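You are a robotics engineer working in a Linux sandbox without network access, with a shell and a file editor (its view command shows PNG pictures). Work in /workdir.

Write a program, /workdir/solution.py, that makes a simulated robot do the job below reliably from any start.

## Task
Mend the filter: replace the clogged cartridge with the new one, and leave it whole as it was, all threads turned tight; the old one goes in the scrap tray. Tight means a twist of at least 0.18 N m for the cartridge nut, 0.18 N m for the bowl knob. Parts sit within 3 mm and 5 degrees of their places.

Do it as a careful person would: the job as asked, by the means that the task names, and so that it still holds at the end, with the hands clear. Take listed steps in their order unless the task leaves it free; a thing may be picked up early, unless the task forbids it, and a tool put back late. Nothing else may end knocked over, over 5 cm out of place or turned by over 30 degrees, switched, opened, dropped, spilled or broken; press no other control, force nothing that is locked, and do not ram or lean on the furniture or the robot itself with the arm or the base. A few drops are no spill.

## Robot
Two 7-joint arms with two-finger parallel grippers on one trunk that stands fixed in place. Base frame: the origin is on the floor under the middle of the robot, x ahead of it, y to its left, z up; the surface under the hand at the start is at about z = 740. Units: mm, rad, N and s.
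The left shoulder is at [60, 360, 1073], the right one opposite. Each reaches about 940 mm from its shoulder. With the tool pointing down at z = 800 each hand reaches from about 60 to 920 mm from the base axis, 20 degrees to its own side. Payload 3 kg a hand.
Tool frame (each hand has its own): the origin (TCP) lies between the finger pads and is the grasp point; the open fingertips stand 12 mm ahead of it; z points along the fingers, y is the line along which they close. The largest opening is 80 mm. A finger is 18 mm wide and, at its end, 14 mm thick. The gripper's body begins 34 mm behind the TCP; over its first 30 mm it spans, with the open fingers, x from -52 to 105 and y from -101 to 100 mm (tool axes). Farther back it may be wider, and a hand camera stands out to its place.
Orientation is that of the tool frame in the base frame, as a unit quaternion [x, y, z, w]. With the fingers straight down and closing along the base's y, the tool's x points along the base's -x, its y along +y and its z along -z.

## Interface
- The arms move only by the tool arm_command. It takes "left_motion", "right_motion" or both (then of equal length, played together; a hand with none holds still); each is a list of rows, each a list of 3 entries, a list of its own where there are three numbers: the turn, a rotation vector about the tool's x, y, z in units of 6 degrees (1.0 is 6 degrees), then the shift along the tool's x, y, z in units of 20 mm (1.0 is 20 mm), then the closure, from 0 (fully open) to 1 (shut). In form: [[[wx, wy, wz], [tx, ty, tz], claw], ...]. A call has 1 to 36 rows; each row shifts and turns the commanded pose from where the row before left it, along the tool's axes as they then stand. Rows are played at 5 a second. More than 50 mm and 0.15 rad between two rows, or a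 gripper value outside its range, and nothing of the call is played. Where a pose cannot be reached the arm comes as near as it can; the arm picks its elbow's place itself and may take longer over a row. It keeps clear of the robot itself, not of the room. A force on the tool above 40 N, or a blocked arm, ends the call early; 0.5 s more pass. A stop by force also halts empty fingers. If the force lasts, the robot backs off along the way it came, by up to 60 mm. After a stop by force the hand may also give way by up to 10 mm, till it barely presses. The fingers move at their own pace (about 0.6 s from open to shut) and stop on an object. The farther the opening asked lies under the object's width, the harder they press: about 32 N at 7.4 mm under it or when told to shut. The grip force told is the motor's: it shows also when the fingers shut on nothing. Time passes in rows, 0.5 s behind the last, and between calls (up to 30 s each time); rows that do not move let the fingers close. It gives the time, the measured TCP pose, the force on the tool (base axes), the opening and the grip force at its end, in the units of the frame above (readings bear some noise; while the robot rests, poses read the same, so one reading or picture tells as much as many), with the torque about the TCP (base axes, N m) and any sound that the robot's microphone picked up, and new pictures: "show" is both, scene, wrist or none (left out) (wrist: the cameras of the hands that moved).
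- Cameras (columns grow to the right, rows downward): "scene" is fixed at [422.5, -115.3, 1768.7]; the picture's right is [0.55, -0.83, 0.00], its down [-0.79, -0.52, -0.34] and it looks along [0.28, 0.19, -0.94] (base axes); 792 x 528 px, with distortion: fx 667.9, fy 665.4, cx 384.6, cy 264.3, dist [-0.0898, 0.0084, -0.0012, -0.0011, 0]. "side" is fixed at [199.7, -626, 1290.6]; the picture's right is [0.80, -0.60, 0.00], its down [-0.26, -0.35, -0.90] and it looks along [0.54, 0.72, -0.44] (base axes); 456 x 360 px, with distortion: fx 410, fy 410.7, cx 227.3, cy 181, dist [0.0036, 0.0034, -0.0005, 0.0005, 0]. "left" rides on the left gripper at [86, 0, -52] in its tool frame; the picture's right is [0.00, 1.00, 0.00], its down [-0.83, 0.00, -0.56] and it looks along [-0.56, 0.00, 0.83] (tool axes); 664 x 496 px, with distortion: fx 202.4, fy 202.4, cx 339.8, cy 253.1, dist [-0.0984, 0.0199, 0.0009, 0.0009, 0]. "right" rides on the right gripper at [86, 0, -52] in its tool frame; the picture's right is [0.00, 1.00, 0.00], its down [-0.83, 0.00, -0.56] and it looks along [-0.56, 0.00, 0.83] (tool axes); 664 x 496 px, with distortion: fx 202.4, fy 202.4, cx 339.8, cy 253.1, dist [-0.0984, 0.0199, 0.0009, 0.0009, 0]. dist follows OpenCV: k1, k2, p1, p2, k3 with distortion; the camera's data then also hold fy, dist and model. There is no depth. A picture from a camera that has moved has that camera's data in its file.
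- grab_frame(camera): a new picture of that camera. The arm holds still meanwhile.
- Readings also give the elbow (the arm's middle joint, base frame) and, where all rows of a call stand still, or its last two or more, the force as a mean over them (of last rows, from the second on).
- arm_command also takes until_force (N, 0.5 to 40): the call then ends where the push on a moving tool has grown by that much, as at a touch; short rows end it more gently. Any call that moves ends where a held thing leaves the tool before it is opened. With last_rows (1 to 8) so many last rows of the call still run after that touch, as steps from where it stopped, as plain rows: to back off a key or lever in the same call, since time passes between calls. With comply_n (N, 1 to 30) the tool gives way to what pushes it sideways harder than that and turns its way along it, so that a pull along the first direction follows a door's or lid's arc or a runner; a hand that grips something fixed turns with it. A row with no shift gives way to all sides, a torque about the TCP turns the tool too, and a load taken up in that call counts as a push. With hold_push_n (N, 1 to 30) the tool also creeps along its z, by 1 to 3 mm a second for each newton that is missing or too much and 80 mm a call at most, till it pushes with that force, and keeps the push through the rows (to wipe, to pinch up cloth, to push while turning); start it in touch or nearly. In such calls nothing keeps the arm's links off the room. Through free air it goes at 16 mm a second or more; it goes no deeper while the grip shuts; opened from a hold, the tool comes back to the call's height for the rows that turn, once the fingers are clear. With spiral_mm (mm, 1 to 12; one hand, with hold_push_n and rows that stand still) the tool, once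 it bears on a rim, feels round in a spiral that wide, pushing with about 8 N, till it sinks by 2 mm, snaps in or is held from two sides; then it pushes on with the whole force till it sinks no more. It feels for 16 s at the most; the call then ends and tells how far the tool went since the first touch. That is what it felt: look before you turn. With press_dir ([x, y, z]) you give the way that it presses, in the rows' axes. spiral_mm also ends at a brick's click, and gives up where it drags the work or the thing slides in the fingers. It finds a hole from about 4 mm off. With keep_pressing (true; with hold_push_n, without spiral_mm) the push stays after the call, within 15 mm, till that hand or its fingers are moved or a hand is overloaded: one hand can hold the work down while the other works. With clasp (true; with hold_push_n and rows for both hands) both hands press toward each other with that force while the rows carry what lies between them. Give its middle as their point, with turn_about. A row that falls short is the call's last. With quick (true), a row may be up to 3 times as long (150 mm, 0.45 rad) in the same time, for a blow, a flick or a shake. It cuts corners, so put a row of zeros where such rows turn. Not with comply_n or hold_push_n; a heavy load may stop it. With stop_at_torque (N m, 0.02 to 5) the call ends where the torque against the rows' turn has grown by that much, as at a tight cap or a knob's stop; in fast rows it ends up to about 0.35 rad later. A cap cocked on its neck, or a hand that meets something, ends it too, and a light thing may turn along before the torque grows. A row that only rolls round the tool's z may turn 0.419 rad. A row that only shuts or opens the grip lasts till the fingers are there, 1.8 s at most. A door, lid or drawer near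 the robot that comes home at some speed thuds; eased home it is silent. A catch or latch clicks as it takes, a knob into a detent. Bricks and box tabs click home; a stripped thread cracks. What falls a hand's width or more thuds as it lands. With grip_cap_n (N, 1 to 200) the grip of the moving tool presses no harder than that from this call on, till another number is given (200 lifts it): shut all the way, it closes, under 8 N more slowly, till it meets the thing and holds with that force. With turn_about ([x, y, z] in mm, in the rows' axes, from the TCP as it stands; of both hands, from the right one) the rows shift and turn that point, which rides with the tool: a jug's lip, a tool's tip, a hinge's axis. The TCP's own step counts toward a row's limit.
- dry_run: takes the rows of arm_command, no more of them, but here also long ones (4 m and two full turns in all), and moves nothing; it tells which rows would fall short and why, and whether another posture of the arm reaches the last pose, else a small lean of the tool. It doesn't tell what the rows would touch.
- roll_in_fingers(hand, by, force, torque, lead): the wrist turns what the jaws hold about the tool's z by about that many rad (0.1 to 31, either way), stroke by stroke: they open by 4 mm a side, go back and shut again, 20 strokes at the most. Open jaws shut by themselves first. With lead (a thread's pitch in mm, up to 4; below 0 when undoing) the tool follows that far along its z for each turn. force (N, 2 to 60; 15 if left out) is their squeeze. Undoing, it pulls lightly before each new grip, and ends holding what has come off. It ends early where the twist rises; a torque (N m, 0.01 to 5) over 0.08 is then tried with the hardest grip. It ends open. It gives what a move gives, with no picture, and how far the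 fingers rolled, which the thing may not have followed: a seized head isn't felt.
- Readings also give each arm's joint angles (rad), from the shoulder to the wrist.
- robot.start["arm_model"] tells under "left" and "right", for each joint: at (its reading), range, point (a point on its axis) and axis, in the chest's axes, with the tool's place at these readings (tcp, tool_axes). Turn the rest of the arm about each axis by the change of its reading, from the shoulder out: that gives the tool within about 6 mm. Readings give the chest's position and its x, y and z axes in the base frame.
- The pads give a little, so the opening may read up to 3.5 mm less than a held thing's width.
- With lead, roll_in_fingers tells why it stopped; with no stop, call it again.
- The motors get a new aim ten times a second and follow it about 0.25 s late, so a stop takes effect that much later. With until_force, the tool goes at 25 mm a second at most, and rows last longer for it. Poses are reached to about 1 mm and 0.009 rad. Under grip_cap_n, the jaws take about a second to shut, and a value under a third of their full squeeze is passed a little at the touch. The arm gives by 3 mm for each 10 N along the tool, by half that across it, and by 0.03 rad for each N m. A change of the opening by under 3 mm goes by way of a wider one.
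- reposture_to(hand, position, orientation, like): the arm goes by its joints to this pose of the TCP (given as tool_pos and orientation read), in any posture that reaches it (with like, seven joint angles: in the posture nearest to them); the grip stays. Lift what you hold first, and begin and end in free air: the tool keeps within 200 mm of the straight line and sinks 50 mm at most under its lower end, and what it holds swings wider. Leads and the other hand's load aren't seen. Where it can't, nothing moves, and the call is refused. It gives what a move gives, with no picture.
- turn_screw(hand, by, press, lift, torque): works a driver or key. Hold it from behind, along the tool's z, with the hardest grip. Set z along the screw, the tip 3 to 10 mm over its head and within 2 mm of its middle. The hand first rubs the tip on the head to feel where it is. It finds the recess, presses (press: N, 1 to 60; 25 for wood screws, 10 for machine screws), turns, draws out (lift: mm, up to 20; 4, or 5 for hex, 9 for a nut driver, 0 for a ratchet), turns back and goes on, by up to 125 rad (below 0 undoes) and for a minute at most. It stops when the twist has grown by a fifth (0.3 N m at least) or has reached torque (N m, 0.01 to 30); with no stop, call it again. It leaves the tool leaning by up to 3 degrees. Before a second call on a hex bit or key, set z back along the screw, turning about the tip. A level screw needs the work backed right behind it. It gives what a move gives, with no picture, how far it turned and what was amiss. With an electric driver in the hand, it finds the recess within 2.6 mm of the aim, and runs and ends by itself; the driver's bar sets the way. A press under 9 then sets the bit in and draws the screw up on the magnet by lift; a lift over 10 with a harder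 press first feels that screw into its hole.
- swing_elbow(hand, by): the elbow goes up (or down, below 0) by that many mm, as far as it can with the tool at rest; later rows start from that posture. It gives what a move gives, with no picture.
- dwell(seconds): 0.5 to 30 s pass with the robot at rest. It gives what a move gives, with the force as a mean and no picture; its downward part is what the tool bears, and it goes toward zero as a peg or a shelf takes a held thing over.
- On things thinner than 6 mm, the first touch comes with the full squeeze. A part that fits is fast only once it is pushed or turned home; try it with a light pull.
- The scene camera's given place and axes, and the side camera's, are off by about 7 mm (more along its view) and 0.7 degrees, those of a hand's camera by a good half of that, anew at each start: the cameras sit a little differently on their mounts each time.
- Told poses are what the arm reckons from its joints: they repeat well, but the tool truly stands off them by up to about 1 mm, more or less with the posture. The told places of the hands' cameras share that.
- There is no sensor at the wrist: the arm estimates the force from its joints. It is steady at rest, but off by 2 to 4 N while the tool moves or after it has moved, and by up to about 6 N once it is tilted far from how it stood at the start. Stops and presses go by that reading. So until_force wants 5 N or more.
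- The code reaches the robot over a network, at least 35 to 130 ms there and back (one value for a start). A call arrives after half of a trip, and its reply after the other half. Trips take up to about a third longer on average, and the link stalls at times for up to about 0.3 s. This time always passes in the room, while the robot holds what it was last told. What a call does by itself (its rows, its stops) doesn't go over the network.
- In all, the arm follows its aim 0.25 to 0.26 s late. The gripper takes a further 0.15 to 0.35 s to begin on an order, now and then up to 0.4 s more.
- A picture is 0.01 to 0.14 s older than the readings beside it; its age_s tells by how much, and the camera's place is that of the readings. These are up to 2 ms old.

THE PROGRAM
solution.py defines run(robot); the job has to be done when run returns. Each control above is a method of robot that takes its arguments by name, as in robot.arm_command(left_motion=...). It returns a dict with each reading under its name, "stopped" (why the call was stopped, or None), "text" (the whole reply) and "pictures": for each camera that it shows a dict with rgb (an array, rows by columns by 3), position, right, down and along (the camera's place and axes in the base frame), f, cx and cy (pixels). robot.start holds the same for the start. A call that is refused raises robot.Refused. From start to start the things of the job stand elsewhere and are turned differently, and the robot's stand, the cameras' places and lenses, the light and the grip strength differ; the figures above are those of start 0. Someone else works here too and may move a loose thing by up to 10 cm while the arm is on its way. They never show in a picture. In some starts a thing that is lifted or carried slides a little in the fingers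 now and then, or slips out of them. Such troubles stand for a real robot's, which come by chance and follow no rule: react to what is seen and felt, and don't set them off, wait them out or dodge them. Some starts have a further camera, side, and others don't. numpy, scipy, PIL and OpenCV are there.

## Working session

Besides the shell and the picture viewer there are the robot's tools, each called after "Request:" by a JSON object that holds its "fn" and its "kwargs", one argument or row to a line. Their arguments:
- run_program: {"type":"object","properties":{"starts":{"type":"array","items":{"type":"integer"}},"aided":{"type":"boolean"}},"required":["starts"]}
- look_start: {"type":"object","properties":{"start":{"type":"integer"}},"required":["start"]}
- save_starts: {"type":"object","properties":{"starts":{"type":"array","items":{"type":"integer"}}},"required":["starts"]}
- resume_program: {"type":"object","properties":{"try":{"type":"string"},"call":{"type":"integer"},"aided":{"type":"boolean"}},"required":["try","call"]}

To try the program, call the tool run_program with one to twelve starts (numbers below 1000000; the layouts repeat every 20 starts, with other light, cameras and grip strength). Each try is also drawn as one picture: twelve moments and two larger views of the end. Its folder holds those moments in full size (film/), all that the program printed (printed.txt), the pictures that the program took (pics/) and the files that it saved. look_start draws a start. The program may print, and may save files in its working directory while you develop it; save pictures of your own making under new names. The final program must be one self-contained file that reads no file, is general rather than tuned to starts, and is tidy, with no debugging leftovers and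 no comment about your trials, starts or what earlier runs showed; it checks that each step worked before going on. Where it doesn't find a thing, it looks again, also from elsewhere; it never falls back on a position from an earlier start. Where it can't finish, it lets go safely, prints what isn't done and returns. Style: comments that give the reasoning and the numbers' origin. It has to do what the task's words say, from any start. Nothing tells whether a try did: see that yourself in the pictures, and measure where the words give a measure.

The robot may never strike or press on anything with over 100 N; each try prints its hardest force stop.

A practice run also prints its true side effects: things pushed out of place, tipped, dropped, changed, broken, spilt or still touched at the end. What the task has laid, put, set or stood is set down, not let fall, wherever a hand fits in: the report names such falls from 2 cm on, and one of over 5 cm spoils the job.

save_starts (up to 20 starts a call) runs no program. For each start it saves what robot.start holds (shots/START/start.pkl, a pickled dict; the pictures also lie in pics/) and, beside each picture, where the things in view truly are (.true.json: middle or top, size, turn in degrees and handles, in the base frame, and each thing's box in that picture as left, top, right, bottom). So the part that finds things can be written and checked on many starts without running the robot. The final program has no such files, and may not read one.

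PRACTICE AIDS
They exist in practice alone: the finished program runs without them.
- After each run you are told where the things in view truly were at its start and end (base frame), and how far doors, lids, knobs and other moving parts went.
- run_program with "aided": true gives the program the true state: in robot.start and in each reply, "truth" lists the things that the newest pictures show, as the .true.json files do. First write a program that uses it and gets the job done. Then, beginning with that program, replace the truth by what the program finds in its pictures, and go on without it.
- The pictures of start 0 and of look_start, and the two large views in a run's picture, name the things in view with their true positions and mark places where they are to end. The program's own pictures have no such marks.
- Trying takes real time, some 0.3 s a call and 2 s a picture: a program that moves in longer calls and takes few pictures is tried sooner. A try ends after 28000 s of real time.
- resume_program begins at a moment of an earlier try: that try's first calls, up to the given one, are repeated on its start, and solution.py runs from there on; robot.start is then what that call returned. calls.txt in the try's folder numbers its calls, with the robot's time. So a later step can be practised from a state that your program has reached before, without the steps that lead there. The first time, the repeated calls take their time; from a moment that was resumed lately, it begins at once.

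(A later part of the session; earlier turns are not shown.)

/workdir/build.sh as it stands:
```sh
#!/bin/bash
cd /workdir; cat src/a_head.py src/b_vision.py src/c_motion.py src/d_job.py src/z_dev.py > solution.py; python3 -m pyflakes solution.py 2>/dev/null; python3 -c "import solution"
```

```bash
cd /workdir && ./build.sh && wc -l solution.py src/*.py && cat src/a_head.py src/z_dev.py
```

```text
  1277 solution.py
   114 src/a_head.py
   324 src/b_vision.py
   197 src/c_motion.py
   585 src/d_job.py
    57 src/z_dev.py
    32 src/z_drop.py
  2586 total
"""Replace the cartridge of the vacuum filter.

The leaflet's order on the head's stud is: cartridge, nut, bowl, knob.  The
right hand takes these off, stands the good ones on the bench and the clogged
cartridge in the scrap tray, builds the filter up again with the new cartridge
and tightens both threads.  The left hand only brings near what the right one
cannot reach.  Each step is checked by sight or feel; if it has failed, the
part is looked for anew and the step is done again.

Units are mm, rad, N and N m, in the base frame.  A part's place is always the
middle of its foot.
"""
import math
import re
from contextlib import suppress
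from dataclasses import dataclass, replace
from functools import cache

import cv2
import numpy as np
from scipy import ndimage
from scipy.optimize import least_squares
from scipy.spatial.transform import Rotation

# ------------------------------------------------------------------ the things

BENCH = 740.0                # given with the robot
STUD_TIP = BENCH + 137.0     # a 107 mm stud on a head 30 mm high
PORT_RADIUS, PORT_Z = 68.0, BENCH + 18.0     # the head's two brass ports
TRAY_FLOOR, TRAY_RIM = BENCH + 4.0, BENCH + 35.0
PITCH = 1.0                  # of both threads
UP = np.array([0.0, 0.0, 1.0])
UPRIGHT = np.eye(3)


@dataclass(frozen=True)
class Part:
    """A round part, with its measures taken from its foot."""
    name: str
    colour: str      # of its top
    drums: tuple     # its opaque cylinders: (radius, from, to), upward
    bore: float      # radius of the hole in its top, 0 for none
    radius: float    # over all
    width: float     # between the fingers
    hold: float      # height of the TCP in a good grip
    seat: float      # z of its foot in the whole filter
    sure: float      # the score from which a match in a picture is the part itself
    thread: float = 0.0      # how far over its seat it comes off its thread
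    lean: float = 0.0        # of the hand that holds it
    lies: tuple = ()         # the tilts at which its shape lets it rest after a fall

    @property
    def height(self):
        return self.drums[-1][2]

    @property
    def top_radius(self):
        return self.drums[-1][0]

    def extent(self, angle, start=0.0):
        """How far it reaches from a point on its axis, at an angle to that axis."""
        return max(radius * abs(math.sin(angle)) + (z - start) * math.cos(angle)
                   for radius, *ends in self.drums for z in ends)


# The fingertips stand 12 mm ahead of the TCP: 'hold' keeps them 2 mm over the
# bowl's dome and the nut's flange.  The stud stands 55 mm out of a cartridge,
# more than the fingers are long, so there the hand leans to let it pass.
KNOB = Part("bowl knob", "pink", ((8.5, 0, 13.7), (17.2, 13.7, 24.5), (15, 26, 26)),
            bore=0, radius=17.2, width=33, hold=19, seat=BENCH + 126, sure=0.6, thread=6.3,
            lies=(1.05, math.pi / 2, math.pi))
BOWL = Part("filter bowl", "black", ((18.7, 77.5, 96),),
            bore=3.5, radius=43, width=38, hold=94, seat=BENCH + 30, sure=0.44)
NUT = Part("cartridge nut", "brass", ((19.8, 1, 2.2), (14.3, 2.2, 16)),
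           bore=4.9, radius=20, width=28, hold=17, seat=BENCH + 82, sure=0.6, thread=6.3,
           lies=(2.0, math.pi))
NEW = Part("new cartridge", "steel", ((27.3, 0, 52),),
           bore=11.6, radius=27.5, width=54, hold=42, seat=BENCH + 30, sure=0.56, lean=0.7,
           lies=(math.pi / 2,))
OLD = replace(NEW, name="clogged cartridge")
# On its side, a cartridge's caps mirror the bench; it is known by the pleats between them.
PLEATED = replace(NEW, colour="pleats", drums=((27.3, 0, 6), (26.5, 6, 46), (27.3, 46, 52)))


class Trouble(Exception):
    """A step has failed."""


class OutOfReach(Trouble):
    """A hand has no way to grip at some place."""


def at(place, z):
    return np.array([place[0], place[1], z], float)


def level(angle):
    """The level direction at this angle from the x axis."""
    return np.stack([np.cos(angle), np.sin(angle), 0 * angle], -1)


def apart(a, b):
    """Distance seen from above."""
    return math.hypot(a[0] - b[0], a[1] - b[1])


def turn(rotvec):
    return Rotation.from_rotvec(rotvec).as_matrix()


def ramp(x, low, high):
    return np.clip((x - low) / (high - low), 0.0, 1.0)




# ================================================================= DEV ONLY
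import time as _time, traceback as _tb
np.set_printoptions(precision=2, suppress=True, linewidth=200)
def log(*a):
    print("   ##", *[round(float(x), 2) if isinstance(x, (float, np.floating)) else x for x in a])

class _Spy:
    def __init__(s, robot):
        s._r = robot; s.start = robot.start; s.Refused = robot.Refused; s._seen = {}; s._n = 0
        s._truth(robot.start, None)
    def _truth(s, o, tcp):
        out = []
        for t in o.get("truth") or []:
            if "centre" not in t: continue
            key = (tuple(t["centre"]), t.get("tilt"), t.get("yaw"))
            if s._seen.get(t["name"]) != key:
                s._seen[t["name"]] = key
                rel = "" if tcp is None or np.linalg.norm(np.array(t["centre"]) - tcp) > 70 else " rel " + str(np.round(np.array(t["centre"]) - tcp, 1).tolist())
                out.append(f"{t['name']} {t['centre']} yaw {t.get('yaw')} tilt {t.get('tilt')}{rel}")
        if out: print("        T:", " ; ".join(out))
    def __getattr__(s, name):
        f = getattr(s._r, name)
        def call(**k):
            o = f(**k); s._n += 1
            side = k.get("hand") or ("left" if "left_motion" in k else "right")
            opts = {a: (len(b) if a.endswith("motion") else round(b, 2) if isinstance(b, float) else b) for a, b in k.items() if a != "press_dir"}
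            ex = " | ".join(l for l in o["text"].split("\n") if not l.startswith(("left_", "right_", "chest", "clock", "truth", "left joints", "right joints")))
            ex = ex.replace("; the commanded pose now lies on the row's line, as far along as the tool got", "").replace("the force on the tool changed by as much as was asked", "TOUCH")
            tcp = None
            if side + "_tool_pos" in o:
                g = lambda q: o[side + "_" + q]
                tcp = np.array(g("tool_pos")); R = Rotation.from_quat(g("orientation")).as_matrix()
                print(f"{s._n} [{o['clock']}] {name[:4]} {list(opts.values())} {side[0]} p", g("tool_pos"), "yl %.2f %.3f" % (math.atan2(-R[0, 1], R[1, 1]), math.atan2(R[2, 0], -R[2, 2])),
                      "F", g("wrist_force"), "Mz", g("moment")[2], "op", g("opening"), g("grasp_force"), "q", np.round(g("joint angles")[4:], 1).tolist(), "el", np.round(g("elbow")).astype(int).tolist(), ex[:300])
            elif name == "dry_run":
                pass
            else:
                print(s._n, name, list(k.values()))
            s._truth(o, tcp)
            return o
        return call

import builtins as _b
_said = []
def print(*a):
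    if a and isinstance(a[0], str) and a[0].startswith(("Trouble", "Done", "Giving", "CRASH")): _said.append(" ".join(map(str, a))[-300:].replace("Trouble: ", "").replace("the ", "").replace(" has slipped out of fingers", " slip") if not a[0].startswith("Done") else "DONE")
    _b.print(*a)
_run = run
def run(robot):
    t = _time.process_time()
    try:
        _run(_Spy(robot))
    except Exception:
        print("CRASH", _tb.format_exc())
    print("." * 0 + "\n" * 0 + " " * 3000, "cpu", round(_time.process_time() - t), "|", " | ".join(_said)[-1400:])
```

```bash
cd /workdir && cat src/b_vision.py
```

```text
# ---------------------------------------------------------------------- seeing

CELL = 2.0      # of the plan of the bench, which covers what the arms reach
PLAN_X, PLAN_Y = np.meshgrid(np.arange(200.0, 1050.0, CELL),
                             np.arange(-640.0, 600.0, CELL), indexing="ij")
BENCH_RGB = np.array([100.0, 118.0, 130.0])


class View:
    """One picture, with its camera's pose and its colours evened out."""

    def __init__(self, picture, mount=np.zeros(6)):
        self.picture = picture
        self.set_mount(mount)
        # Exposure and colour cast differ, so the bench serves as the grey card:
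        # it is the bluer half of what shows where the bench top lies.
        rgb = picture["rgb"].astype(np.float32)
        floor = np.dstack([PLAN_X, PLAN_Y, 0 * PLAN_X + BENCH])[40:300:6, ::6]
        uv = self.project(floor.reshape(-1, 3))
        shown = self.sample(rgb, uv[self.inside(uv)])
        blue = (shown[:, 2] - shown[:, 0]) / (shown.sum(1) + 30)
        self.rgb = rgb * (BENCH_RGB / np.median(shown[blue >= np.median(blue)], 0)).astype(np.float32)
        # Edges are taken from log brightness and two chroma channels, so that
        # those in the hand's shadow count like the others.
        r, g, b = cv2.split(np.log(cv2.GaussianBlur(self.rgb, (0, 0), 0.8) + 25))
        tones = np.dstack([(r + g + b) / 3, 1.5 * (r - g), 1.5 * (g - b)])
        self.slopes = [cv2.Sobel(tones, -1, dx, 1 - dx, scale=0.125) for dx in (1, 0)]

    def set_mount(self, mount):
        """Correct the told pose by a shift and a turn in the camera's axes."""
        axes = np.column_stack([self.picture[k] for k in ("right", "down", "along")])
        self.eye = np.asarray(self.picture["position"], float) + axes @ mount[:3]
        self.axes = axes @ turn(mount[3:])

    def project(self, points):
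        pic = self.picture
        x, y, z = np.moveaxis((points - self.eye) @ self.axes, -1, 0)
        # The lens model holds only within the field of view.
        unseen = np.hypot(x, y) > z * 1.1 * pic["rgb"].shape[1] / pic["f"]
        x, y = x / np.maximum(z, 1), y / np.maximum(z, 1)
        k1, k2, p1, p2, k3 = pic.get("dist", np.zeros(5))
        rr = x * x + y * y
        gain = 1 + rr * (k1 + rr * (k2 + rr * k3))
        u = pic["f"] * (x * gain + 2 * p1 * x * y + p2 * (rr + 2 * x * x)) + pic["cx"]
        v = pic.get("fy", pic["f"]) * (y * gain + p1 * (rr + 2 * y * y) + 2 * p2 * x * y) + pic["cy"]
        return np.where(unseen[..., None], -99.0, np.stack([u, v], -1))

    def sight(self, point):
        """The direction in which a point is seen, and two directions across it."""
        return np.linalg.svd((point - self.eye)[None])[2]

    def inside(self, uv):
        return np.all((uv >= 0) & (uv <= np.array(self.picture["rgb"].shape[1::-1]) - 1), -1)

    @staticmethod
    def sample(image, uv):
        grid = uv.reshape(-1, uv.shape[-2], 2).astype(np.float32)
        return cv2.remap(image, grid, None, cv2.INTER_LINEAR).reshape(uv.shape[:-1] + (-1,))

    def colours(self, points):
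        return self.sample(self.rgb, self.project(points))

    def plan(self, z):
        """The picture redrawn from above; it is true for what lies at height z."""
        return self.colours(np.dstack([PLAN_X, PLAN_Y, 0 * PLAN_X + z]))

    def across(self, points, tangents):
        """Pixels of points on an outline, and the outline's normals there."""
        uv = self.project(points)
        along = self.project(points + 0.2 * tangents) - uv
        along /= np.linalg.norm(along, axis=-1, keepdims=True) + 1e-9
        return uv, along[..., ::-1] * [1, -1]

    def edge(self, uv, normals):
        """How plain an edge crosses the normals at these pixels, from 0 to 1."""
        slope = sum(self.sample(s, uv) * normals[..., i, None] for i, s in enumerate(self.slopes))
        power = (slope ** 2).sum(-1)
        return np.sqrt(power / (power + 0.08 ** 2))      # grain is about 0.01


def likeness(rgb, colour):
    """How well evened-out pixels match a colour, from 0 to 1."""
    light = rgb.sum(-1) / 3
    red = (rgb[..., 0] - rgb[..., 1]) / (3 * light + 20)
    yellow = (rgb[..., 1] - rgb[..., 2]) / (3 * light + 20)
    plain = ramp(np.hypot(red, yellow), 0.10, 0.07) * (light > 0)
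    if colour == "red":
        return ramp(red - 1.5 * np.maximum(yellow, 0), 0.03, 0.09)
    if colour == "pink":      # red under a sheen
        return ramp(red - 1.5 * np.maximum(yellow, 0), 0.015, 0.045)
    if colour == "brass":
        return ramp(yellow, 0.05, 0.11) * ramp(red, 0.0, 0.04)
    if colour == "black":
        return plain * ramp(light, 110, 85)
    if colour == "bench":
        return ramp(red + yellow, -0.015, -0.04) * ramp(light, 45, 65)
    if colour == "pleats":      # white or soiled: all but the ground
        return (1 - likeness(rgb, "bench")) * (1 - likeness(rgb, "red")) * (light > 0)
    return plain      # steel mirrors the room, so it may be of any brightness


def outline(part, eye):
    """The edges that show of an upright part at the origin: points, tangents."""
    out = level(np.linspace(0, math.tau, 48, endpoint=False))
    around = np.cross(UP, out)
    aside = math.hypot(eye[0], eye[1])
    edges = []
    for radius, low, high in part.drums:
        edges += [(radius * out + z * UP, around) for z in {low, high}]
        if aside > radius:
            for a in math.atan2(eye[1], eye[0]) + math.acos(radius / aside) * np.array([-1, 1]):
                flank = np.outer(np.arange(low + 2, high, 5), UP) + radius * level(a)
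                edges.append((flank, 0 * flank + UP))
    if part.bore:
        edges += [(part.bore * out[::2] + z * UP, around[::2]) for z in (part.drums[0][1], part.height)]
    if part is BOWL:      # its rim shows all round through the clear wall
        edges.append(((part.radius - 0.5) * out + UP, around))
    points, tangents = map(np.concatenate, zip(*edges))
    shown = ~hidden(part, points, eye)
    return points[shown], tangents[shown]


def hidden(part, points, eye):
    """Which points an upright part at the origin hides from an eye."""
    ray = eye - points + 1e-6
    nearest = -(points[:, :2] * ray[:, :2]).sum(1) / (ray[:, :2] ** 2).sum(1)
    result = np.zeros(len(points), bool)
    for radius, low, high in part.drums:
        # Each drum counts as 0.1 mm smaller, so that it spares its own near edges.
        middle = ((low + high) / 2 - points[:, 2]) / ray[:, 2]
        half = ((high - low) / 2 - 0.1) / abs(ray[:, 2])
        enter, leave = np.maximum(middle - half, 0), middle + half
        passing = points + ray * np.clip(nearest, enter, leave)[:, None]
        result |= (leave > enter) & (np.hypot(*passing[:, :2].T) < radius - 0.1)
    return result


def lattice(reach, step, *directions):
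    """All sums of multiples of step, up to reach, along the directions."""
    ticks = step * np.arange(-round(reach / step), round(reach / step) + 1)
    return np.stack(np.meshgrid(*[ticks] * len(directions)), -1).reshape(-1, len(directions)) @ directions


def patch(part, tilt):
    """Points at which to read a part's colour: on its top or, if it lies, round its middle."""
    radius = 0.25 * part.bore + 0.75 * part.top_radius
    z = part.height if tilt[2, 2] > 0.7 else np.mean(part.drums[1][1:])
    return radius * level(np.linspace(0, math.tau, 16, endpoint=False)) + z * UP


def best_match(view, part, feet, tilt=UPRIGHT):
    """The one of these places where outline and colour fit best, and how well."""
    points, tangents = outline(part, (view.eye - feet.mean(0)) @ tilt)
    edges = view.edge(*view.across(feet[:, None] + points @ tilt.T, tangents @ tilt.T))
    colour = likeness(view.colours(feet[:, None] + patch(part, tilt) @ tilt.T), part.colour)
    scores = edges.mean(1) * (0.5 + 0.5 * colour.mean(1))
    return feet[scores.argmax()], scores.max()


def match(view, part, foot, reach, directions=np.eye(3)[:2], tilt=UPRIGHT):
    """Search round a place, coarsely and then finely; level unless told otherwise."""
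    foot, _ = best_match(view, part, foot + lattice(reach, 1.0, *directions), tilt)
    return best_match(view, part, foot + lattice(1.2, 0.2, *directions), tilt)


def match_by_sight(view, part, foot, reach, depth=8):
    """Like match, but only the line of sight counts, not how near the part looks.

    A camera that sits wrongly along its view makes it look too large or small."""
    ray, *sideways = view.sight(foot + part.height * UP)
    seen, score = max((match(view, part, foot + along * ray, reach, sideways)
                       for along in np.linspace(-depth, depth, 9)), key=lambda fit: fit[1])
    ray = seen + 0.8 * part.height * UP - view.eye      # its edges lie mostly near its top
    return seen + ray * (foot[2] - seen[2]) / ray[2], score


def ring_mean(plan, inner, outer):
    """At each cell of a plan, its mean over a ring round that cell."""
    ticks = CELL * np.arange(-round(outer / CELL), round(outer / CELL) + 1)
    radius = np.hypot(*np.meshgrid(ticks, ticks))
    kernel = ((radius >= inner) & (radius <= outer)).astype(np.float32)
    return cv2.filter2D(plan.astype(np.float32), -1, kernel / kernel.sum())


def distances(place):
    """A plan of the distance to a place."""
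    return np.hypot(PLAN_X - place[0], PLAN_Y - place[1])


def depth_in(mask):
    """A plan of how far each cell lies inside a mask."""
    return CELL * ndimage.distance_transform_edt(mask)


def read(plan, x, y):
    """A plan's values at some places."""
    cells = [(x - PLAN_X[0, 0]) / CELL, (y - PLAN_Y[0, 0]) / CELL]
    return ndimage.map_coordinates(plan, cells, order=1, mode="nearest")


def peaks(score, count, allowed=True):
    """Places of a plan's highest summits, within a mask."""
    cells = np.argwhere((score == ndimage.maximum_filter(score, 11)) & (score > 0.01) & allowed)
    cells = sorted(map(tuple, cells), key=lambda cell: -score[cell])[:count]
    return [np.array([PLAN_X[cell], PLAN_Y[cell]]) for cell in cells]


def find_filter(views):
    """The stud's place: a red disc at the knob's height, between two brass ports.

    The leaflet shows the like, but not at heights on which the views agree."""
    knob, brass = 0, 0
    for view in views:
        red = likeness(view.plan(KNOB.seat + 22), "red")
        knob += ring_mean(red, 0, 15) * (1 - ring_mean(red, 22, 36)) ** 2
        brass += ring_mean(likeness(view.plan(PORT_Z), "brass"), 0, 12)
    ports = 0
    for angle in np.arange(0, math.pi, math.pi / 18):
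        step = np.round(PORT_RADIUS / CELL * np.array([np.cos(angle), np.sin(angle)])).astype(int)
        ports = np.maximum(ports, np.roll(brass, step, (0, 1)) * np.roll(brass, -step, (0, 1)))
    score = knob * np.sqrt(np.maximum(ports, 0))
    return peaks(score, 1)[0] if score.max() > 0.3 else None


def find_tray(view):
    """The corners of the scrap tray, a red patch of 140 by 130 mm."""
    red = likeness(view.plan(TRAY_RIM - 8), "red") > 0.5
    red = cv2.morphologyEx(red.astype(np.uint8), cv2.MORPH_CLOSE, np.ones((3, 3)))
    for contour in cv2.findContours(red, cv2.RETR_EXTERNAL, cv2.CHAIN_APPROX_SIMPLE)[0]:
        box = cv2.minAreaRect(contour)
        short, long = sorted(box[1])
        if 115 < CELL * short and CELL * long < 175 and cv2.contourArea(contour) > 0.6 * short * long:
            return CELL * cv2.boxPoints(box)[:, ::-1] + [PLAN_X[0, 0], PLAN_Y[0, 0]]
    return None


def within(corners, margin):
    """The plan's cells inside a rectangle that is widened by a margin."""
    cells = True
    for side in np.diff(corners[:3], axis=0):
        length = np.linalg.norm(side)
        along = (np.dstack([PLAN_X, PLAN_Y]) - corners.mean(0)) @ side / length
        cells &= abs(along) < length / 2 + margin
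    return cells


def bare_bench(views):
    """The cells of the plan where any of the views shows the bench itself."""
    return np.max([ring_mean(likeness(view.plan(BENCH), "bench"), 0, 6) for view in views], 0) > 0.5


def find_upright(view, part, allowed, floor=BENCH):
    """Where the part most likely stands, within a mask of the plan: its foot, and a score."""
    plan = view.plan(floor + part.height)
    tones = np.log(cv2.GaussianBlur(plan, (0, 0), 0.7) + 25)
    slope_x, slope_y = (cv2.Sobel(tones, -1, dx, 1 - dx, scale=0.125) for dx in (0, 1))
    rims = 0
    radii = [r for r in (part.top_radius, part.bore) if r > 5 * CELL]
    for angle in np.arange(0, math.tau, math.pi / 12):
        out = np.array([np.cos(angle), np.sin(angle)])
        edge = np.minimum(np.linalg.norm(slope_x * out[0] + slope_y * out[1], axis=-1), 0.15)
        for radius in radii:
            rims += np.roll(edge, -np.round(radius / CELL * out).astype(int), (0, 1))
    colour = ring_mean(likeness(plan, part.colour), part.bore + 2, part.top_radius - 2)
    if floor == BENCH:      # the parts drawn on the leaflet have no bench round them
        allowed = allowed & (ring_mean(likeness(plan, "bench"), part.radius + 8, part.radius + 30) > 0.3)
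    found = [match(view, part, at(place, floor), 4) for place in peaks(rims * colour, 6, allowed)]
    return max(found, key=lambda item: item[1], default=(None, 0.0))


def match_tipped(view, part, pivot, height, angle, reach):
    """The best fit at any heading, for a part tipped about a point of its axis: foot, score, tilt."""
    def fit(heading, pivot, reach):
        tilt = turn(angle * np.cross(UP, level(heading)))
        foot, score = match(view, part, pivot - height * tilt[:, 2], reach, tilt=tilt)
        return score, heading, foot, tilt

    headings = np.arange(0, math.tau if angle < math.pi else 0.1, math.pi / 12)
    _, heading, foot, tilt = max(fit(heading, pivot, reach) for heading in headings)
    score, _, foot, tilt = max(fit(heading + step, foot + height * tilt[:, 2], 3)
                               for step in np.linspace(-0.15, 0.15, 7))
    return foot, score, tilt


def find_fallen(view, part, allowed, floor=BENCH):
    """Where the part most likely lies, within a mask of the plan: its foot, a score, its tilt."""
    if part in (NEW, OLD):
        part = PLEATED
    plan = view.plan(floor + part.top_radius)
    ground = likeness(plan, "bench" if floor == BENCH else "red")
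    blobs = ring_mean(likeness(plan, part.colour) * (1 - ground), 0, part.top_radius) \
        * ramp(ring_mean(ground, part.radius + 15, part.radius + 35), 0.2, 0.8)
    middle = 0.55 * part.height
    found = [match_tipped(view, part, at(place, floor + part.extent(math.pi - angle, middle)),
                          middle, angle, 0.65 * part.radius)
             for place in peaks(blobs, 3, allowed) for angle in part.lies]
    return max(found, key=lambda item: item[1], default=(None, 0.0, UPRIGHT))


def calibrate(views, stud):
    """A hand camera's mounting error and the stud's place, from views of the seated knob.

    The error turns with the hand and the stud doesn't, so views from several
    sides tell the two apart.  Gives both, and whether the views agree on them."""
    spread = np.array([3.0, 3.0, 5.0] + [0.005] * 3 + [15.0] * 2)      # as told of the mounts
    middle = 20 * UP      # of the knob's head

    def knob(x):
        for view in views:
            view.set_mount(x[:6])
        return at(stud + x[6:], KNOB.seat)

    def misses(x, pixels):
        head = knob(x) + middle
        return np.concatenate([x / spread] + [(view.project(head) - pixel) / 0.7
                                              for view, pixel in zip(views, pixels)])

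    x = np.zeros(8)
    for reach in (18, 3):
        foot = knob(x)
        pixels = [view.project(match_by_sight(view, KNOB, foot, reach, reach)[0] + middle) for view in views]
        x = least_squares(misses, x, x_scale=spread, args=(pixels,)).x
    log("calibrate", x, misses(x, pixels))
    return x[:6], stud + x[6:], abs(misses(x, pixels)).max() < 5
```

```bash
cd /workdir && cat src/c_motion.py
```

```text
# ---------------------------------------------------------------------- moving

OPEN = 80.0      # the largest opening
PALM = 34.0      # how far behind the TCP the gripper's body begins
TOUCH = 7.0      # the least push that stands out from the arm's force estimate
BRISK = 30.0     # mm a row, over all things
SLOW = 12.0      # among them: a stop by force then stays near 60 N


def facing(yaw, lean):
    """Tool axes: fingers down, leant so that the camera rises, and turned by yaw."""
    return Rotation.from_euler("ZY", [yaw, lean]).as_matrix() @ np.diag([-1.0, 1.0, -1.0])


def gap_for(part):
    """The opening with which the fingers pass a part."""
    return min(OPEN, part.width + 26)


class Hand:
    """One arm.  Its poses are (position, yaw, lean), with yaw counted through full turns."""

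    def __init__(self, robot, side):
        self.robot, self.side = robot, side
        self.sign = 1 if side == "left" else -1
        self.shoulder = np.array([60.0, 360.0 * self.sign])
        self.mount = np.zeros(6)      # the camera's mounting error
        self.gap = OPEN
        self.part = None              # what the fingers hold,
        self.offset = np.zeros(3)     # its foot in the tool's axes,
        self.slant = 0.0              # and the lean at which it is upright
        self.note(robot.start)

    def bearing(self, place):
        return math.atan2(place[1] - self.shoulder[1], place[0] - self.shoulder[0])

    def stances(self, place, leans):
        """The pairs of yaw and lean, out of some leans, that suit the arm at a place."""
        if apart(place, self.shoulder) > 860:
            return []
        bearing = self.bearing(place)
        if self.side == "left":
            # A wall stands beside this arm.  The elbow keeps off it as long as
            # the hand stays upright and turns little.
            return [(yaw, 0) for yaw in np.arange(-1.0, 1.05, 0.1)]
        # A hand that leans outward straightens the wrist, which may then flip, and
        # one that leans to the right lowers the forearm's bulge; so it leans left.
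        # An upright one turns as far as the last joint does.
        stances = []
        for lean in leans:
            if lean:
                pointing = np.arange(0.85, 1.9 if abs(lean) > 0.5 else 3.5, 0.1)
                yaws = bearing + pointing - (math.pi if lean > 0 else 0)
            else:
                low, high = self.robot.start["arm_model"]["right"]["range"][6]
                yaws = bearing - np.arange(low + 0.15, high - 0.1, 0.1)
            stances += [(yaw, lean) for yaw in yaws]
        return stances

    def note(self, reply, aim=None):
        """Take in a reply; aim is the pose that its rows led to, if all were played."""
        self.position = np.array(reply[self.side + "_tool_pos"], float)
        self.axes = Rotation.from_quat(reply[self.side + "_orientation"]).as_matrix()
        self.opening = reply[self.side + "_opening"]
        self.twist = reply[self.side + "_moment"][2]
        # Rows count from the commanded pose, which is not told.  The arm sticks
        # within 1 mm of it, so the mean of aim and reading is the best guess.
        self.aim, self.aim_axes = self.position, self.axes
        if aim is not None:
            self.aim = (self.position + aim[0]) / 2
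            self.aim_axes = Rotation.from_matrix([self.axes, aim[1]]).mean().as_matrix()
        wound = self.bearing(self.position) + self.sign * reply[self.side + "_joint angles"][6]
        self.yaw = wound + math.remainder(
            math.atan2(-self.aim_axes[0, 1], self.aim_axes[1, 1]) - wound, math.tau)
        self.lean = math.atan2(self.aim_axes[2, 0], -self.aim_axes[2, 2])
        if self.part and self.opening < self.part.width - 8:
            part, self.part = self.part, None
            raise Trouble(f"the {part.name} has slipped out of the fingers")

    @property
    def foot(self):
        """Of the held part."""
        return self.position + self.axes @ self.offset

    def rows(self, poses, step, swing):
        """Rows that lead through the poses, each with the aim at its end."""
        position, axes, yaw, lean = self.aim, self.aim_axes, self.yaw, self.lean
        for pose in poses:
            count = math.ceil(max(np.linalg.norm(pose[0] - position) / step,
                                  math.hypot(pose[1] - yaw, pose[2] - lean) / swing, 1))
            roll = Rotation.from_matrix(facing(yaw, lean).T @ axes).as_rotvec()
            shift = (pose[0] - position) / count
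            for share in np.arange(1, count + 1) / count:
                after = facing(yaw + share * (pose[1] - yaw), lean + share * (pose[2] - lean)) \
                    @ turn((1 - share) * roll)
                spin = Rotation.from_matrix(axes.T @ after).as_rotvec()
                row = [(spin / math.radians(6)).tolist(), (shift @ axes / 20).tolist(), 1 - self.gap / OPEN]
                position, axes = position + shift, after
                yield row, (position, axes)
            yaw, lean = pose[1:]

    def play(self, steps, **options):
        """Play rows; True if they were stopped."""
        for first in range(0, len(steps), 36):
            rows, aims = zip(*steps[first:first + 36])
            reply = self.robot.arm_command(**{self.side + "_motion": list(rows)}, **options)
            short = "out of reach" in reply["text"]
            followed = not (short or reply["stopped"] or "hold_push_n" in options)
            self.note(reply, aims[-1] if followed else None)
            if short and not reply["stopped"]:
                raise Trouble(f"the {self.side} hand cannot reach {np.round(aims[-1][0])}")
            if reply["stopped"]:
                return True
        return False

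    def still(self, count, **options):
        row = [[0, 0, 0], [0, 0, 0], 1 - self.gap / OPEN]
        return self.play([(row, (self.aim, self.aim_axes))] * count, **options)

    def go(self, *poses, step=BRISK):
        """Through free air."""
        if self.play(list(self.rows(poses, step, 0.13))):
            raise Trouble(f"the {self.side} hand was stopped on its way")

    def feel(self, pose, step=3, spare=0):
        """Slowly down toward a pose; True if the hand touched something first.

        The force estimate can feign a touch, whereas a true one comes again at
        once.  So the hand tries again, unless it is within spare of the pose."""
        before = math.inf
        while self.play(list(self.rows([pose], step, 0.05)), until_force=TOUCH):
            if self.position[2] > before - 1.5 or self.position[2] < pose[0][2] + spare:
                return True
            before = self.position[2]
        return False

    def pull(self, height):
        """Lift gently; True if something holds the hand back."""
        steps = self.rows([(self.aim + height * UP, self.yaw, self.lean)], 2.5, 0.05)
        return self.play(list(steps), until_force=2 * TOUCH)

    def rise(self, z, step=SLOW):
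        if self.position[2] < z - 1:
            self.go((at(self.aim, z), self.yaw, self.lean), step=step)

    def reaches(self, *poses):
        rows = [row for row, _ in self.rows(poses, 150, 0.4)]
        return "fall short" not in self.robot.dry_run(**{self.side + "_motion": rows})["text"]

    def open(self, part):
        self.part, self.gap = None, gap_for(part)
        self.still(1)

    def shut(self, part):
        """Close the fingers, and check by their opening that the part is between them."""
        # 12 mm under the width gives the full squeeze, and fingers that lose
        # the part cannot then clamp the stud.
        self.gap = part.width - 12
        self.still(1)
        if not part.width - 3.5 < self.opening < 2 * max(part.drums)[0] + 3.5:      # the pads' give
            raise Trouble(f"the fingers closed to {self.opening} mm, not on the {part.name}")

    def roll(self, **options):
        """Turn a thread: how far the fingers rolled, and why they stopped."""
        reply = self.robot.roll_in_fingers(hand=self.side, **options)
        self.note(reply)
        why = reply["stopped"] or ""
        self.gap = self.opening - 12 if "still held" in why else self.opening
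        return float(re.search(r"fingers rolled: (\S+)", reply["text"]).group(1)), why

    def look(self):
        return View(self.robot.grab_frame(camera=self.side)["pictures"][self.side], self.mount)


@cache
def hand_points(gap):
    """Points all over the hand, 12 mm apart at most (tool axes)."""
    def box(*spans):
        ticks = [np.linspace(a, b, math.ceil(abs(b - a) / 12) + 1) for a, b in spans]
        return np.stack(np.meshgrid(*ticks), -1).reshape(-1, 3)

    fingers = [box((-9, 9), (side * gap / 2, side * (gap / 2 + thick)), span)
               for side in (-1, 1) for thick, span in ((14, (-10, 12)), (28, (-PALM, -14)))]
    body = box((-25, 25), (-103, 103), (-103, -PALM))
    pod = box((-52, -25), (-28, 28), (-80, -PALM))
    camera = box((25, 105), (-20, 20), (-100, -PALM))
    wrist = [points[np.hypot(*points[:, :2].T) <= radius + 5]
             for radius, z in ((48, -103), (48, -120), (88, -135), (88, -160), (130, -207))
             for points in [box((-radius, radius), (-radius, radius), (z, z))]]
    return np.concatenate([*fingers, body, pod, camera, *wrist])


def headroom(lean):
    """How low over a surface the TCP can come at a lean."""
    return 2 - (hand_points(0) @ facing(0, lean)[2]).min()
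```

```bash
cd /workdir && sed -n 1,300p src/d_job.py
```

```text
# --------------------------------------------------------------------- the job

OVER = KNOB.seat + KNOB.height + 10      # what is higher clears all that stands on the bench
PALM_CLEAR = STUD_TIP - PALM + 1.8       # lowest TCP of an upright hand over the stud
TIGHT = 0.18                             # from the task
FIRM = 0.33                              # aimed at, as the wrist's twist reads 0.07 N m off
LEANS = (0, -0.35, 0.35, 0.7)            # to choose from where room is short
REST = np.array([360.0, 320.0, BENCH + 300])      # of the left hand; the right one's is opposite
TRIES = 8


class Job:
    def __init__(self, robot):
        self.robot = robot
        self.left, self.right = Hand(robot, "left"), Hand(robot, "right")
        self.stud = None        # its place
        self.rim = None         # the tray's corners
        self.feet = {}          # where each part last stood or lay
        self.fallen = {}        # the axis of each part that lies
        self.bare = None        # plan of the distance to the nearest thing or edge
        self.room = None        # plan of the distance to the leaflet and the walls
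        self.bench = None       # plan of where a part can stand

    @property
    def tray(self):
        return self.rim.mean(0)

    # ---- looking

    def survey(self):
        """Find the filter, the tray and the new cartridge; failing that, look from elsewhere."""
        views = [View(self.robot.start["pictures"][name]) for name in ("left", "right", "scene")]
        for x, y in (REST[:2], (480, 200), (520, 340)):
            for hand in (self.left, self.right):
                hand.go((np.array([x, y * hand.sign, BENCH + 300]), 0, 0))
            scene = View(self.robot.grab_frame(camera="scene")["pictures"]["scene"])
            views += [self.left.look(), self.right.look(), scene]
            self.stud = find_filter(views)
            self.rim = next((rim for rim in map(find_tray, views[::-1]) if rim is not None), None)
            if self.stud is None or self.rim is None:
                continue
            new, score = max((find_upright(view, NEW, distances(self.stud) > 70) for view in views[-3:]),
                             key=lambda item: item[1])
            if score > NEW.sure:
                break
        else:
            raise Trouble("the filter, the tray and the new cartridge were not all found")
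        self.feet = {NEW: new}
        self.bare = depth_in(bare_bench(views))
        # What covers the bench more widely than the tray does is the leaflet or a wall.
        self.room = depth_in(depth_in(self.bare < 10) < 100) - 90
        self.bench = (self.bare > 12) | (distances(new) < 45)

    def measure_filter(self):
        """Find the stud to a fraction of a millimetre, and the right camera's mounting with it."""
        hand, grip = self.right, KNOB.seat + KNOB.hold
        for side in hand.bearing(self.stud) - np.array([1.5, 1.0, 0.5]):
            self.travel(hand, (at(self.stud, grip + 100), 0, 0))
            views = [hand.look()]
            _, self.stud, _ = calibrate(views, self.stud)
            for yaw, z in ((side + math.pi, grip + 30), (side, grip + 30), (0, grip + 5)):
                hand.go((at(self.stud, grip + 30), yaw, 0), (at(self.stud, z), yaw, 0))
                views.append(hand.look())
            hand.mount, self.stud, agreed = calibrate(views, self.stud)
            if agreed:
                log("stud", self.stud, hand.mount)
                return self.feet.update({part: at(self.stud, part.seat) for part in (OLD, NUT, BOWL, KNOB)})
        raise Trouble("the views of the filter do not agree")

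    def on_stud(self, part):
        return apart(self.feet[part], self.stud) < 8 and part not in self.fallen

    def in_tray(self, part):
        middle = self.feet[part] + part.height / 2 * self.fallen.get(part, UP)
        return cv2.pointPolygonTest(self.rim.astype(np.float32), middle[:2].tolist(), False) > 0

    def seen_on_stud(self, view, part):
        """The part's best fit along the stud, from its seat to its thread's start: foot, score."""
        return match(view, part, at(self.stud, part.seat + part.thread / 2), part.thread / 2 + 4, UP[None])

    def height_on_stud(self, part):
        """Look whether the part is on the stud, and how far over its seat."""
        foot, score = self.seen_on_stud(self.right.look(), part)
        log("on stud", part.name, foot[2] - part.seat, score)
        if score < part.sure:
            raise Trouble(f"the {part.name} is not on the stud")
        return foot[2] - part.seat

    def unclaimed(self, part):
        """The bench's cells that neither the filter, the tray nor another part takes up."""
        cells = self.bench & ~within(self.rim, 12) & (distances(self.stud) > (88 if part is NUT else 60))
        for other, foot in self.feet.items():
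            if other is not part:
                cells &= distances(foot) > other.radius + 10
        return cells

    def track(self, view):
        """Follow the loose things in a picture, as someone else may move them."""
        rim = find_tray(view)
        if rim is not None and apart(rim.mean(0), self.tray) > 20:
            log("tray moved", rim.mean(0), self.tray)
            self.rim = rim
        for part, last in self.feet.items():
            if not (self.on_stud(part) or self.in_tray(part) or part in (self.left.part, self.right.part)):
                foot, score = find_upright(view, part, self.unclaimed(part) & (distances(last) < 130))
                if score > 0.65 and apart(foot, last) > 5:
                    log("moved", part.name, foot, last, score)
                    self.feet[part] = foot

    def look_at(self, place, part=None):
        """A picture from over a place, or from as near as an arm comes; close up for a part there."""
        if part:
            tcp = place + (part.height + 40) * UP
            for hand in (self.right, self.left):
                with suppress(OutOfReach):
                    self.hover(hand, part, tcp, self.stance(hand, part, tcp, LEANS))
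                    return hand.look()
        right = apart(place, REST) > 220 and (place[1] < 0 or apart(place, self.right.shoulder) < 880)
        hand = self.right if right else self.left
        # The camera sees farther ahead than behind, so the hand stays a little short.
        reach = np.clip(apart(place, hand.shoulder) - 40, 330, 720)
        self.travel(hand, (at(hand.shoulder, OVER + 70) + reach * level(hand.bearing(place)), 0, 0))
        return hand.look()

    def spot(self, view, part, region):
        """How a picture shows a part in a region of the plan: its foot and tilt, or None."""
        found = [(*self.seen_on_stud(view, part), UPRIGHT)]
        if part is BOWL:
            # With the stud's tip in its shoulder and its rim against the cartridge,
            # it hangs at 0.49 rad, and its axis meets the stud's 39 mm over the head.
            found.append(match_tipped(view, part, at(self.stud, part.seat + 39), 15, 0.49, 3))
        if part.thread:      # small enough to stand beside the stud
            beside = (distances(self.stud) > 10) & (distances(self.stud) < 30)
            found.append((*find_upright(view, part, beside, part.seat), UPRIGHT))
        floors = [(BENCH, self.unclaimed(part))] + [(TRAY_FLOOR, within(self.rim, -25))] * (part is OLD)
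        for floor, cells in floors:
            found += [(*find_upright(view, part, cells & region, floor), UPRIGHT),
                      find_fallen(view, part, cells & region, floor)]
        log("spot", part.name, *[(f is not None and np.round(f).tolist(), round(float(s), 2), round(math.degrees(math.acos(np.clip(t[2, 2], -1, 1))))) for f, s, t in found])
        # The many tilts give a chance fit more scope, so they start with a handicap.
        foot, score, tilt = max(found, key=lambda item: item[1] + 0.05 * (item[2] is UPRIGHT))
        return (foot, tilt) if score > part.sure else None

    def search(self, part):
        """Find a part anew: from over its last place, then from all round the filter."""
        others = [self.stud + shift for shift in ((-150, -150), (-150, 150), (40, 150), (40, -150))]
        untried = True
        for place in [self.feet[part]] + others + [self.tray]:
            view = self.look_at(place)
            self.track(view)
            if glimpse := self.spot(view, part, untried & (distances(place) < 400)):
                foot = glimpse[0]
                untried &= distances(foot) > 30
                if pose := self.spot(self.look_at(foot, part), part, distances(foot) < 120):
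                    self.feet[part], tilt = pose
                    self.fallen.pop(part, None)
                    if tilt is not UPRIGHT:
                        self.fallen[part] = tilt[:, 2]
                    return
        raise Trouble(f"the {part.name} is nowhere to be seen")

    def confirm(self, view, part, reach):
        """Check that a loose part still stands about where it did; gives how far off it is."""
        last = self.feet[part]
        foot, score = match_by_sight(view, part, last, reach)
        log("confirm", part.name, foot, foot - last, score)
        if score < part.sure:
            raise Trouble(f"the {part.name} is not where it stood")
        # From far above, the knob and the nut look the same either way up.
        close = view.eye[2] < foot[2] + part.height + 120
        if close and find_fallen(view, part, distances(foot) < 25, last[2])[1] > score + 0.03:
            raise Trouble(f"the {part.name} has fallen over")
        self.feet[part] = foot
        return apart(foot, last)

    def check_hold(self, hand):
        """Look whether the held part has slid, and allow for it; gives its tilt and the picture."""
        part, view = hand.part, hand.look()
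        ways = np.array([level(hand.yaw), UP])      # the pads leave it no other
        fits = []
        for pitch in (-0.3, -0.2, -0.12, -0.06, -0.03, 0, 0.03, 0.06, 0.12, 0.2, 0.3):
            tilt = turn(pitch * hand.axes[:, 1])
            foot, score = match(view, part, hand.position + tilt @ hand.axes @ hand.offset, 16, ways, tilt)
            fits.append((score - 0.3 * abs(pitch), pitch, foot))
        score, pitch, foot = max(fits, key=lambda fit: fit[0])
        # One camera tells depth to 3 mm only, so a part in the same line of sight has not slid.
        sight = view.sight(hand.foot + part.height * UP)
        same = best_match(view, part, hand.foot + lattice(0.6, 0.3, 5 * sight[0], *sight[1:]))[1]
        log("hold", part.name, "same", same, "fit", score, pitch, foot - hand.foot, foot)
        if same > 0.88 * score:
            return 0.0, view
        hand.offset = (foot - hand.position) @ hand.axes
        return pitch, view

    # ---- finding room

    def columns(self, part, tcp):
        """What a hand that grips a part has to keep off, as rows of x, y, radius and top."""
        things = [(*self.stud, 8, STUD_TIP), (*self.stud, 58, NEW.seat), (*self.stud, 85, NEW.seat - 2)]
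        things += [(*foot[:2], other.radius, foot[2] + other.height) for other, foot in self.feet.items()
                   if other is not part]
        walls = [(*place, 6, TRAY_RIM) for a, b in zip(self.rim, np.roll(self.rim, 1, 0))
                 for place in np.linspace(a, b, 14)]
        return np.array([thing for thing in things if apart(thing, tcp) > thing[2]] + walls)

    def clearance(self, part, pose):
        """How near a hand that is open for a part comes to other things."""
        x, y, z = (pose[0] + hand_points(gap_for(part)) @ facing(*pose[1:]).T).T
        # The leaflet leans back by 1 in 2, and the bench's front edge is no wall.
        gap = read(self.room, np.maximum(x - 0.45 * (z - BENCH), self.stud[0] - 150), y).min()
        for column_x, column_y, radius, top in self.columns(part, pose[0]):
            gap = min(gap, np.maximum(np.hypot(x - column_x, y - column_y) - radius, z - top).min())
        return gap

    def choose(self, hand, part, tcp, costs):
        """Of some stances with their costs, the best that has room and is within reach."""
        self.rest(self.left if hand is self.right else self.right)
        ranked = []
        for (yaw, lean), cost in costs.items():
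            gap = self.clearance(part, (tcp, yaw, lean))
            if gap > 2:
                ranked.append((cost + abs(yaw - hand.yaw) / 20 + max(15 - gap, 0) / 5, yaw, lean))
        high = at(tcp, OVER + part.hold)
        start = at(hand.aim, max(hand.aim[2], high[2])), hand.yaw, hand.lean
        for cost, yaw, lean in sorted(ranked):
            # The third pose overdoes the grip's, so that the joints keep some play.
            if hand.reaches(start, (high, yaw, lean), (tcp - 10 * UP, yaw - 0.08, 1.1 * lean),
                            (tcp, yaw + 0.08, lean)):
                log("stance", hand.side, part.name, yaw, lean, cost, self.clearance(part, (tcp, yaw, lean)))
                return yaw, lean
        log("no stance", hand.side, part.name, tcp, len(costs), len(ranked))
        raise OutOfReach(f"the {hand.side} hand has no room or reach for the {part.name}")

    def stance(self, hand, part, tcp, leans):
        """The best yaw, with one of some leans, for a grip whose heading is free."""
        across = hand.bearing(tcp) + 0.5 - math.pi      # plus the lean: the wrist is then well bent
        return self.choose(hand, part, tcp, {
            (yaw, lean): abs(yaw - (across + lean if lean > 0.5 else 0)) + 4 * abs(lean)
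            for yaw, lean in hand.stances(tcp, leans)})

    def free_spots(self, hand):
        """Places on the bench for the held part, best first: near the filter, with room round them."""
        part = hand.part
        # The margins leave room for a hand even if the part is then moved by 100 mm.
        room = [self.bare - part.radius - 45, distances(self.stud) - 195, self.stud[0] - PLAN_X,
                depth_in(~within(self.rim, 0)) - 65 - part.radius, distances(REST) - 220,
                (760 if part.lean else 680) - distances(self.right.shoulder),
                740 - distances(hand.shoulder), distances(self.right.shoulder) - 330]
        for other, foot in self.feet.items():
            if other is not part and not self.on_stud(other):
                # The bowl stands higher than the palm of a hand that takes the nut or a cartridge.
                pair = {part, other}
                need = 190 if pair in ({BOWL, NUT}, {BOWL, NEW}) else 130 if NEW in pair else 100
                room.append(distances(foot) - need)
        cost = distances(self.stud + [0, 60 * hand.sign]) + 20 * np.maximum(-np.min(room, 0), 0)
        for _ in range(8):
            spot = np.array([PLAN_X.flat[cost.argmin()], PLAN_Y.flat[cost.argmin()], BENCH])
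            cost[distances(spot) < 50] = np.inf
            # The right hand has to take it from there in the grip for the stud.
            if any(self.clearance(part, (spot + part.hold * UP, *stance)) > 10
                   for stance in self.right.stances(spot, [part.lean])):
                yield spot

    # ---- handling

    def travel(self, hand, pose):
        """Up, across and down to a pose, with the other hand out of the way."""
        self.rest(self.left if hand is self.right else self.right)
        if apart(hand.position, pose[0]) > 15 or abs(hand.yaw - pose[1]) + abs(hand.lean - pose[2]) > 0.1:
            clear = OVER + max(hand.position[2] - hand.foot[2] if hand.part else 0, 16)
            hand.rise(clear)
            hand.go((at(pose[0], max(clear, pose[0][2])), *pose[1:]))
        hand.go(pose, step=SLOW)

    def rest(self, hand):
        """Draw a hand back to before its shoulder."""
        place = REST * [1, hand.sign, 1]
        if apart(hand.position, place) > 20:
            hand.rise(OVER + 30)
            hand.go((place, np.clip(hand.yaw, -1.2, 1.2), 0), (place, 0, 0))

    def hover(self, hand, part, tcp, stance):
        """Bring the hand, open for a part, to a place."""
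        hand.gap = gap_for(part)
        self.travel(hand, (tcp, *stance))

    def over(self, part, height=22):
        """A place over a standing part; at 22 mm the fingertips pass it by 10."""
        return self.feet[part] + (part.height + height) * UP

    def carrying(self, hand, foot, stance):
        """The pose that puts the held part's foot at a place."""
        return (foot - facing(*stance) @ hand.offset, *stance)

    def reach_down(self, hand, part, stance, tcp=None):
        """Bring the open fingers from above to either side of a part."""
        if tcp is None:
            tcp = self.feet[part] + part.hold * UP
        if self.on_stud(part) and not part.lean:
```

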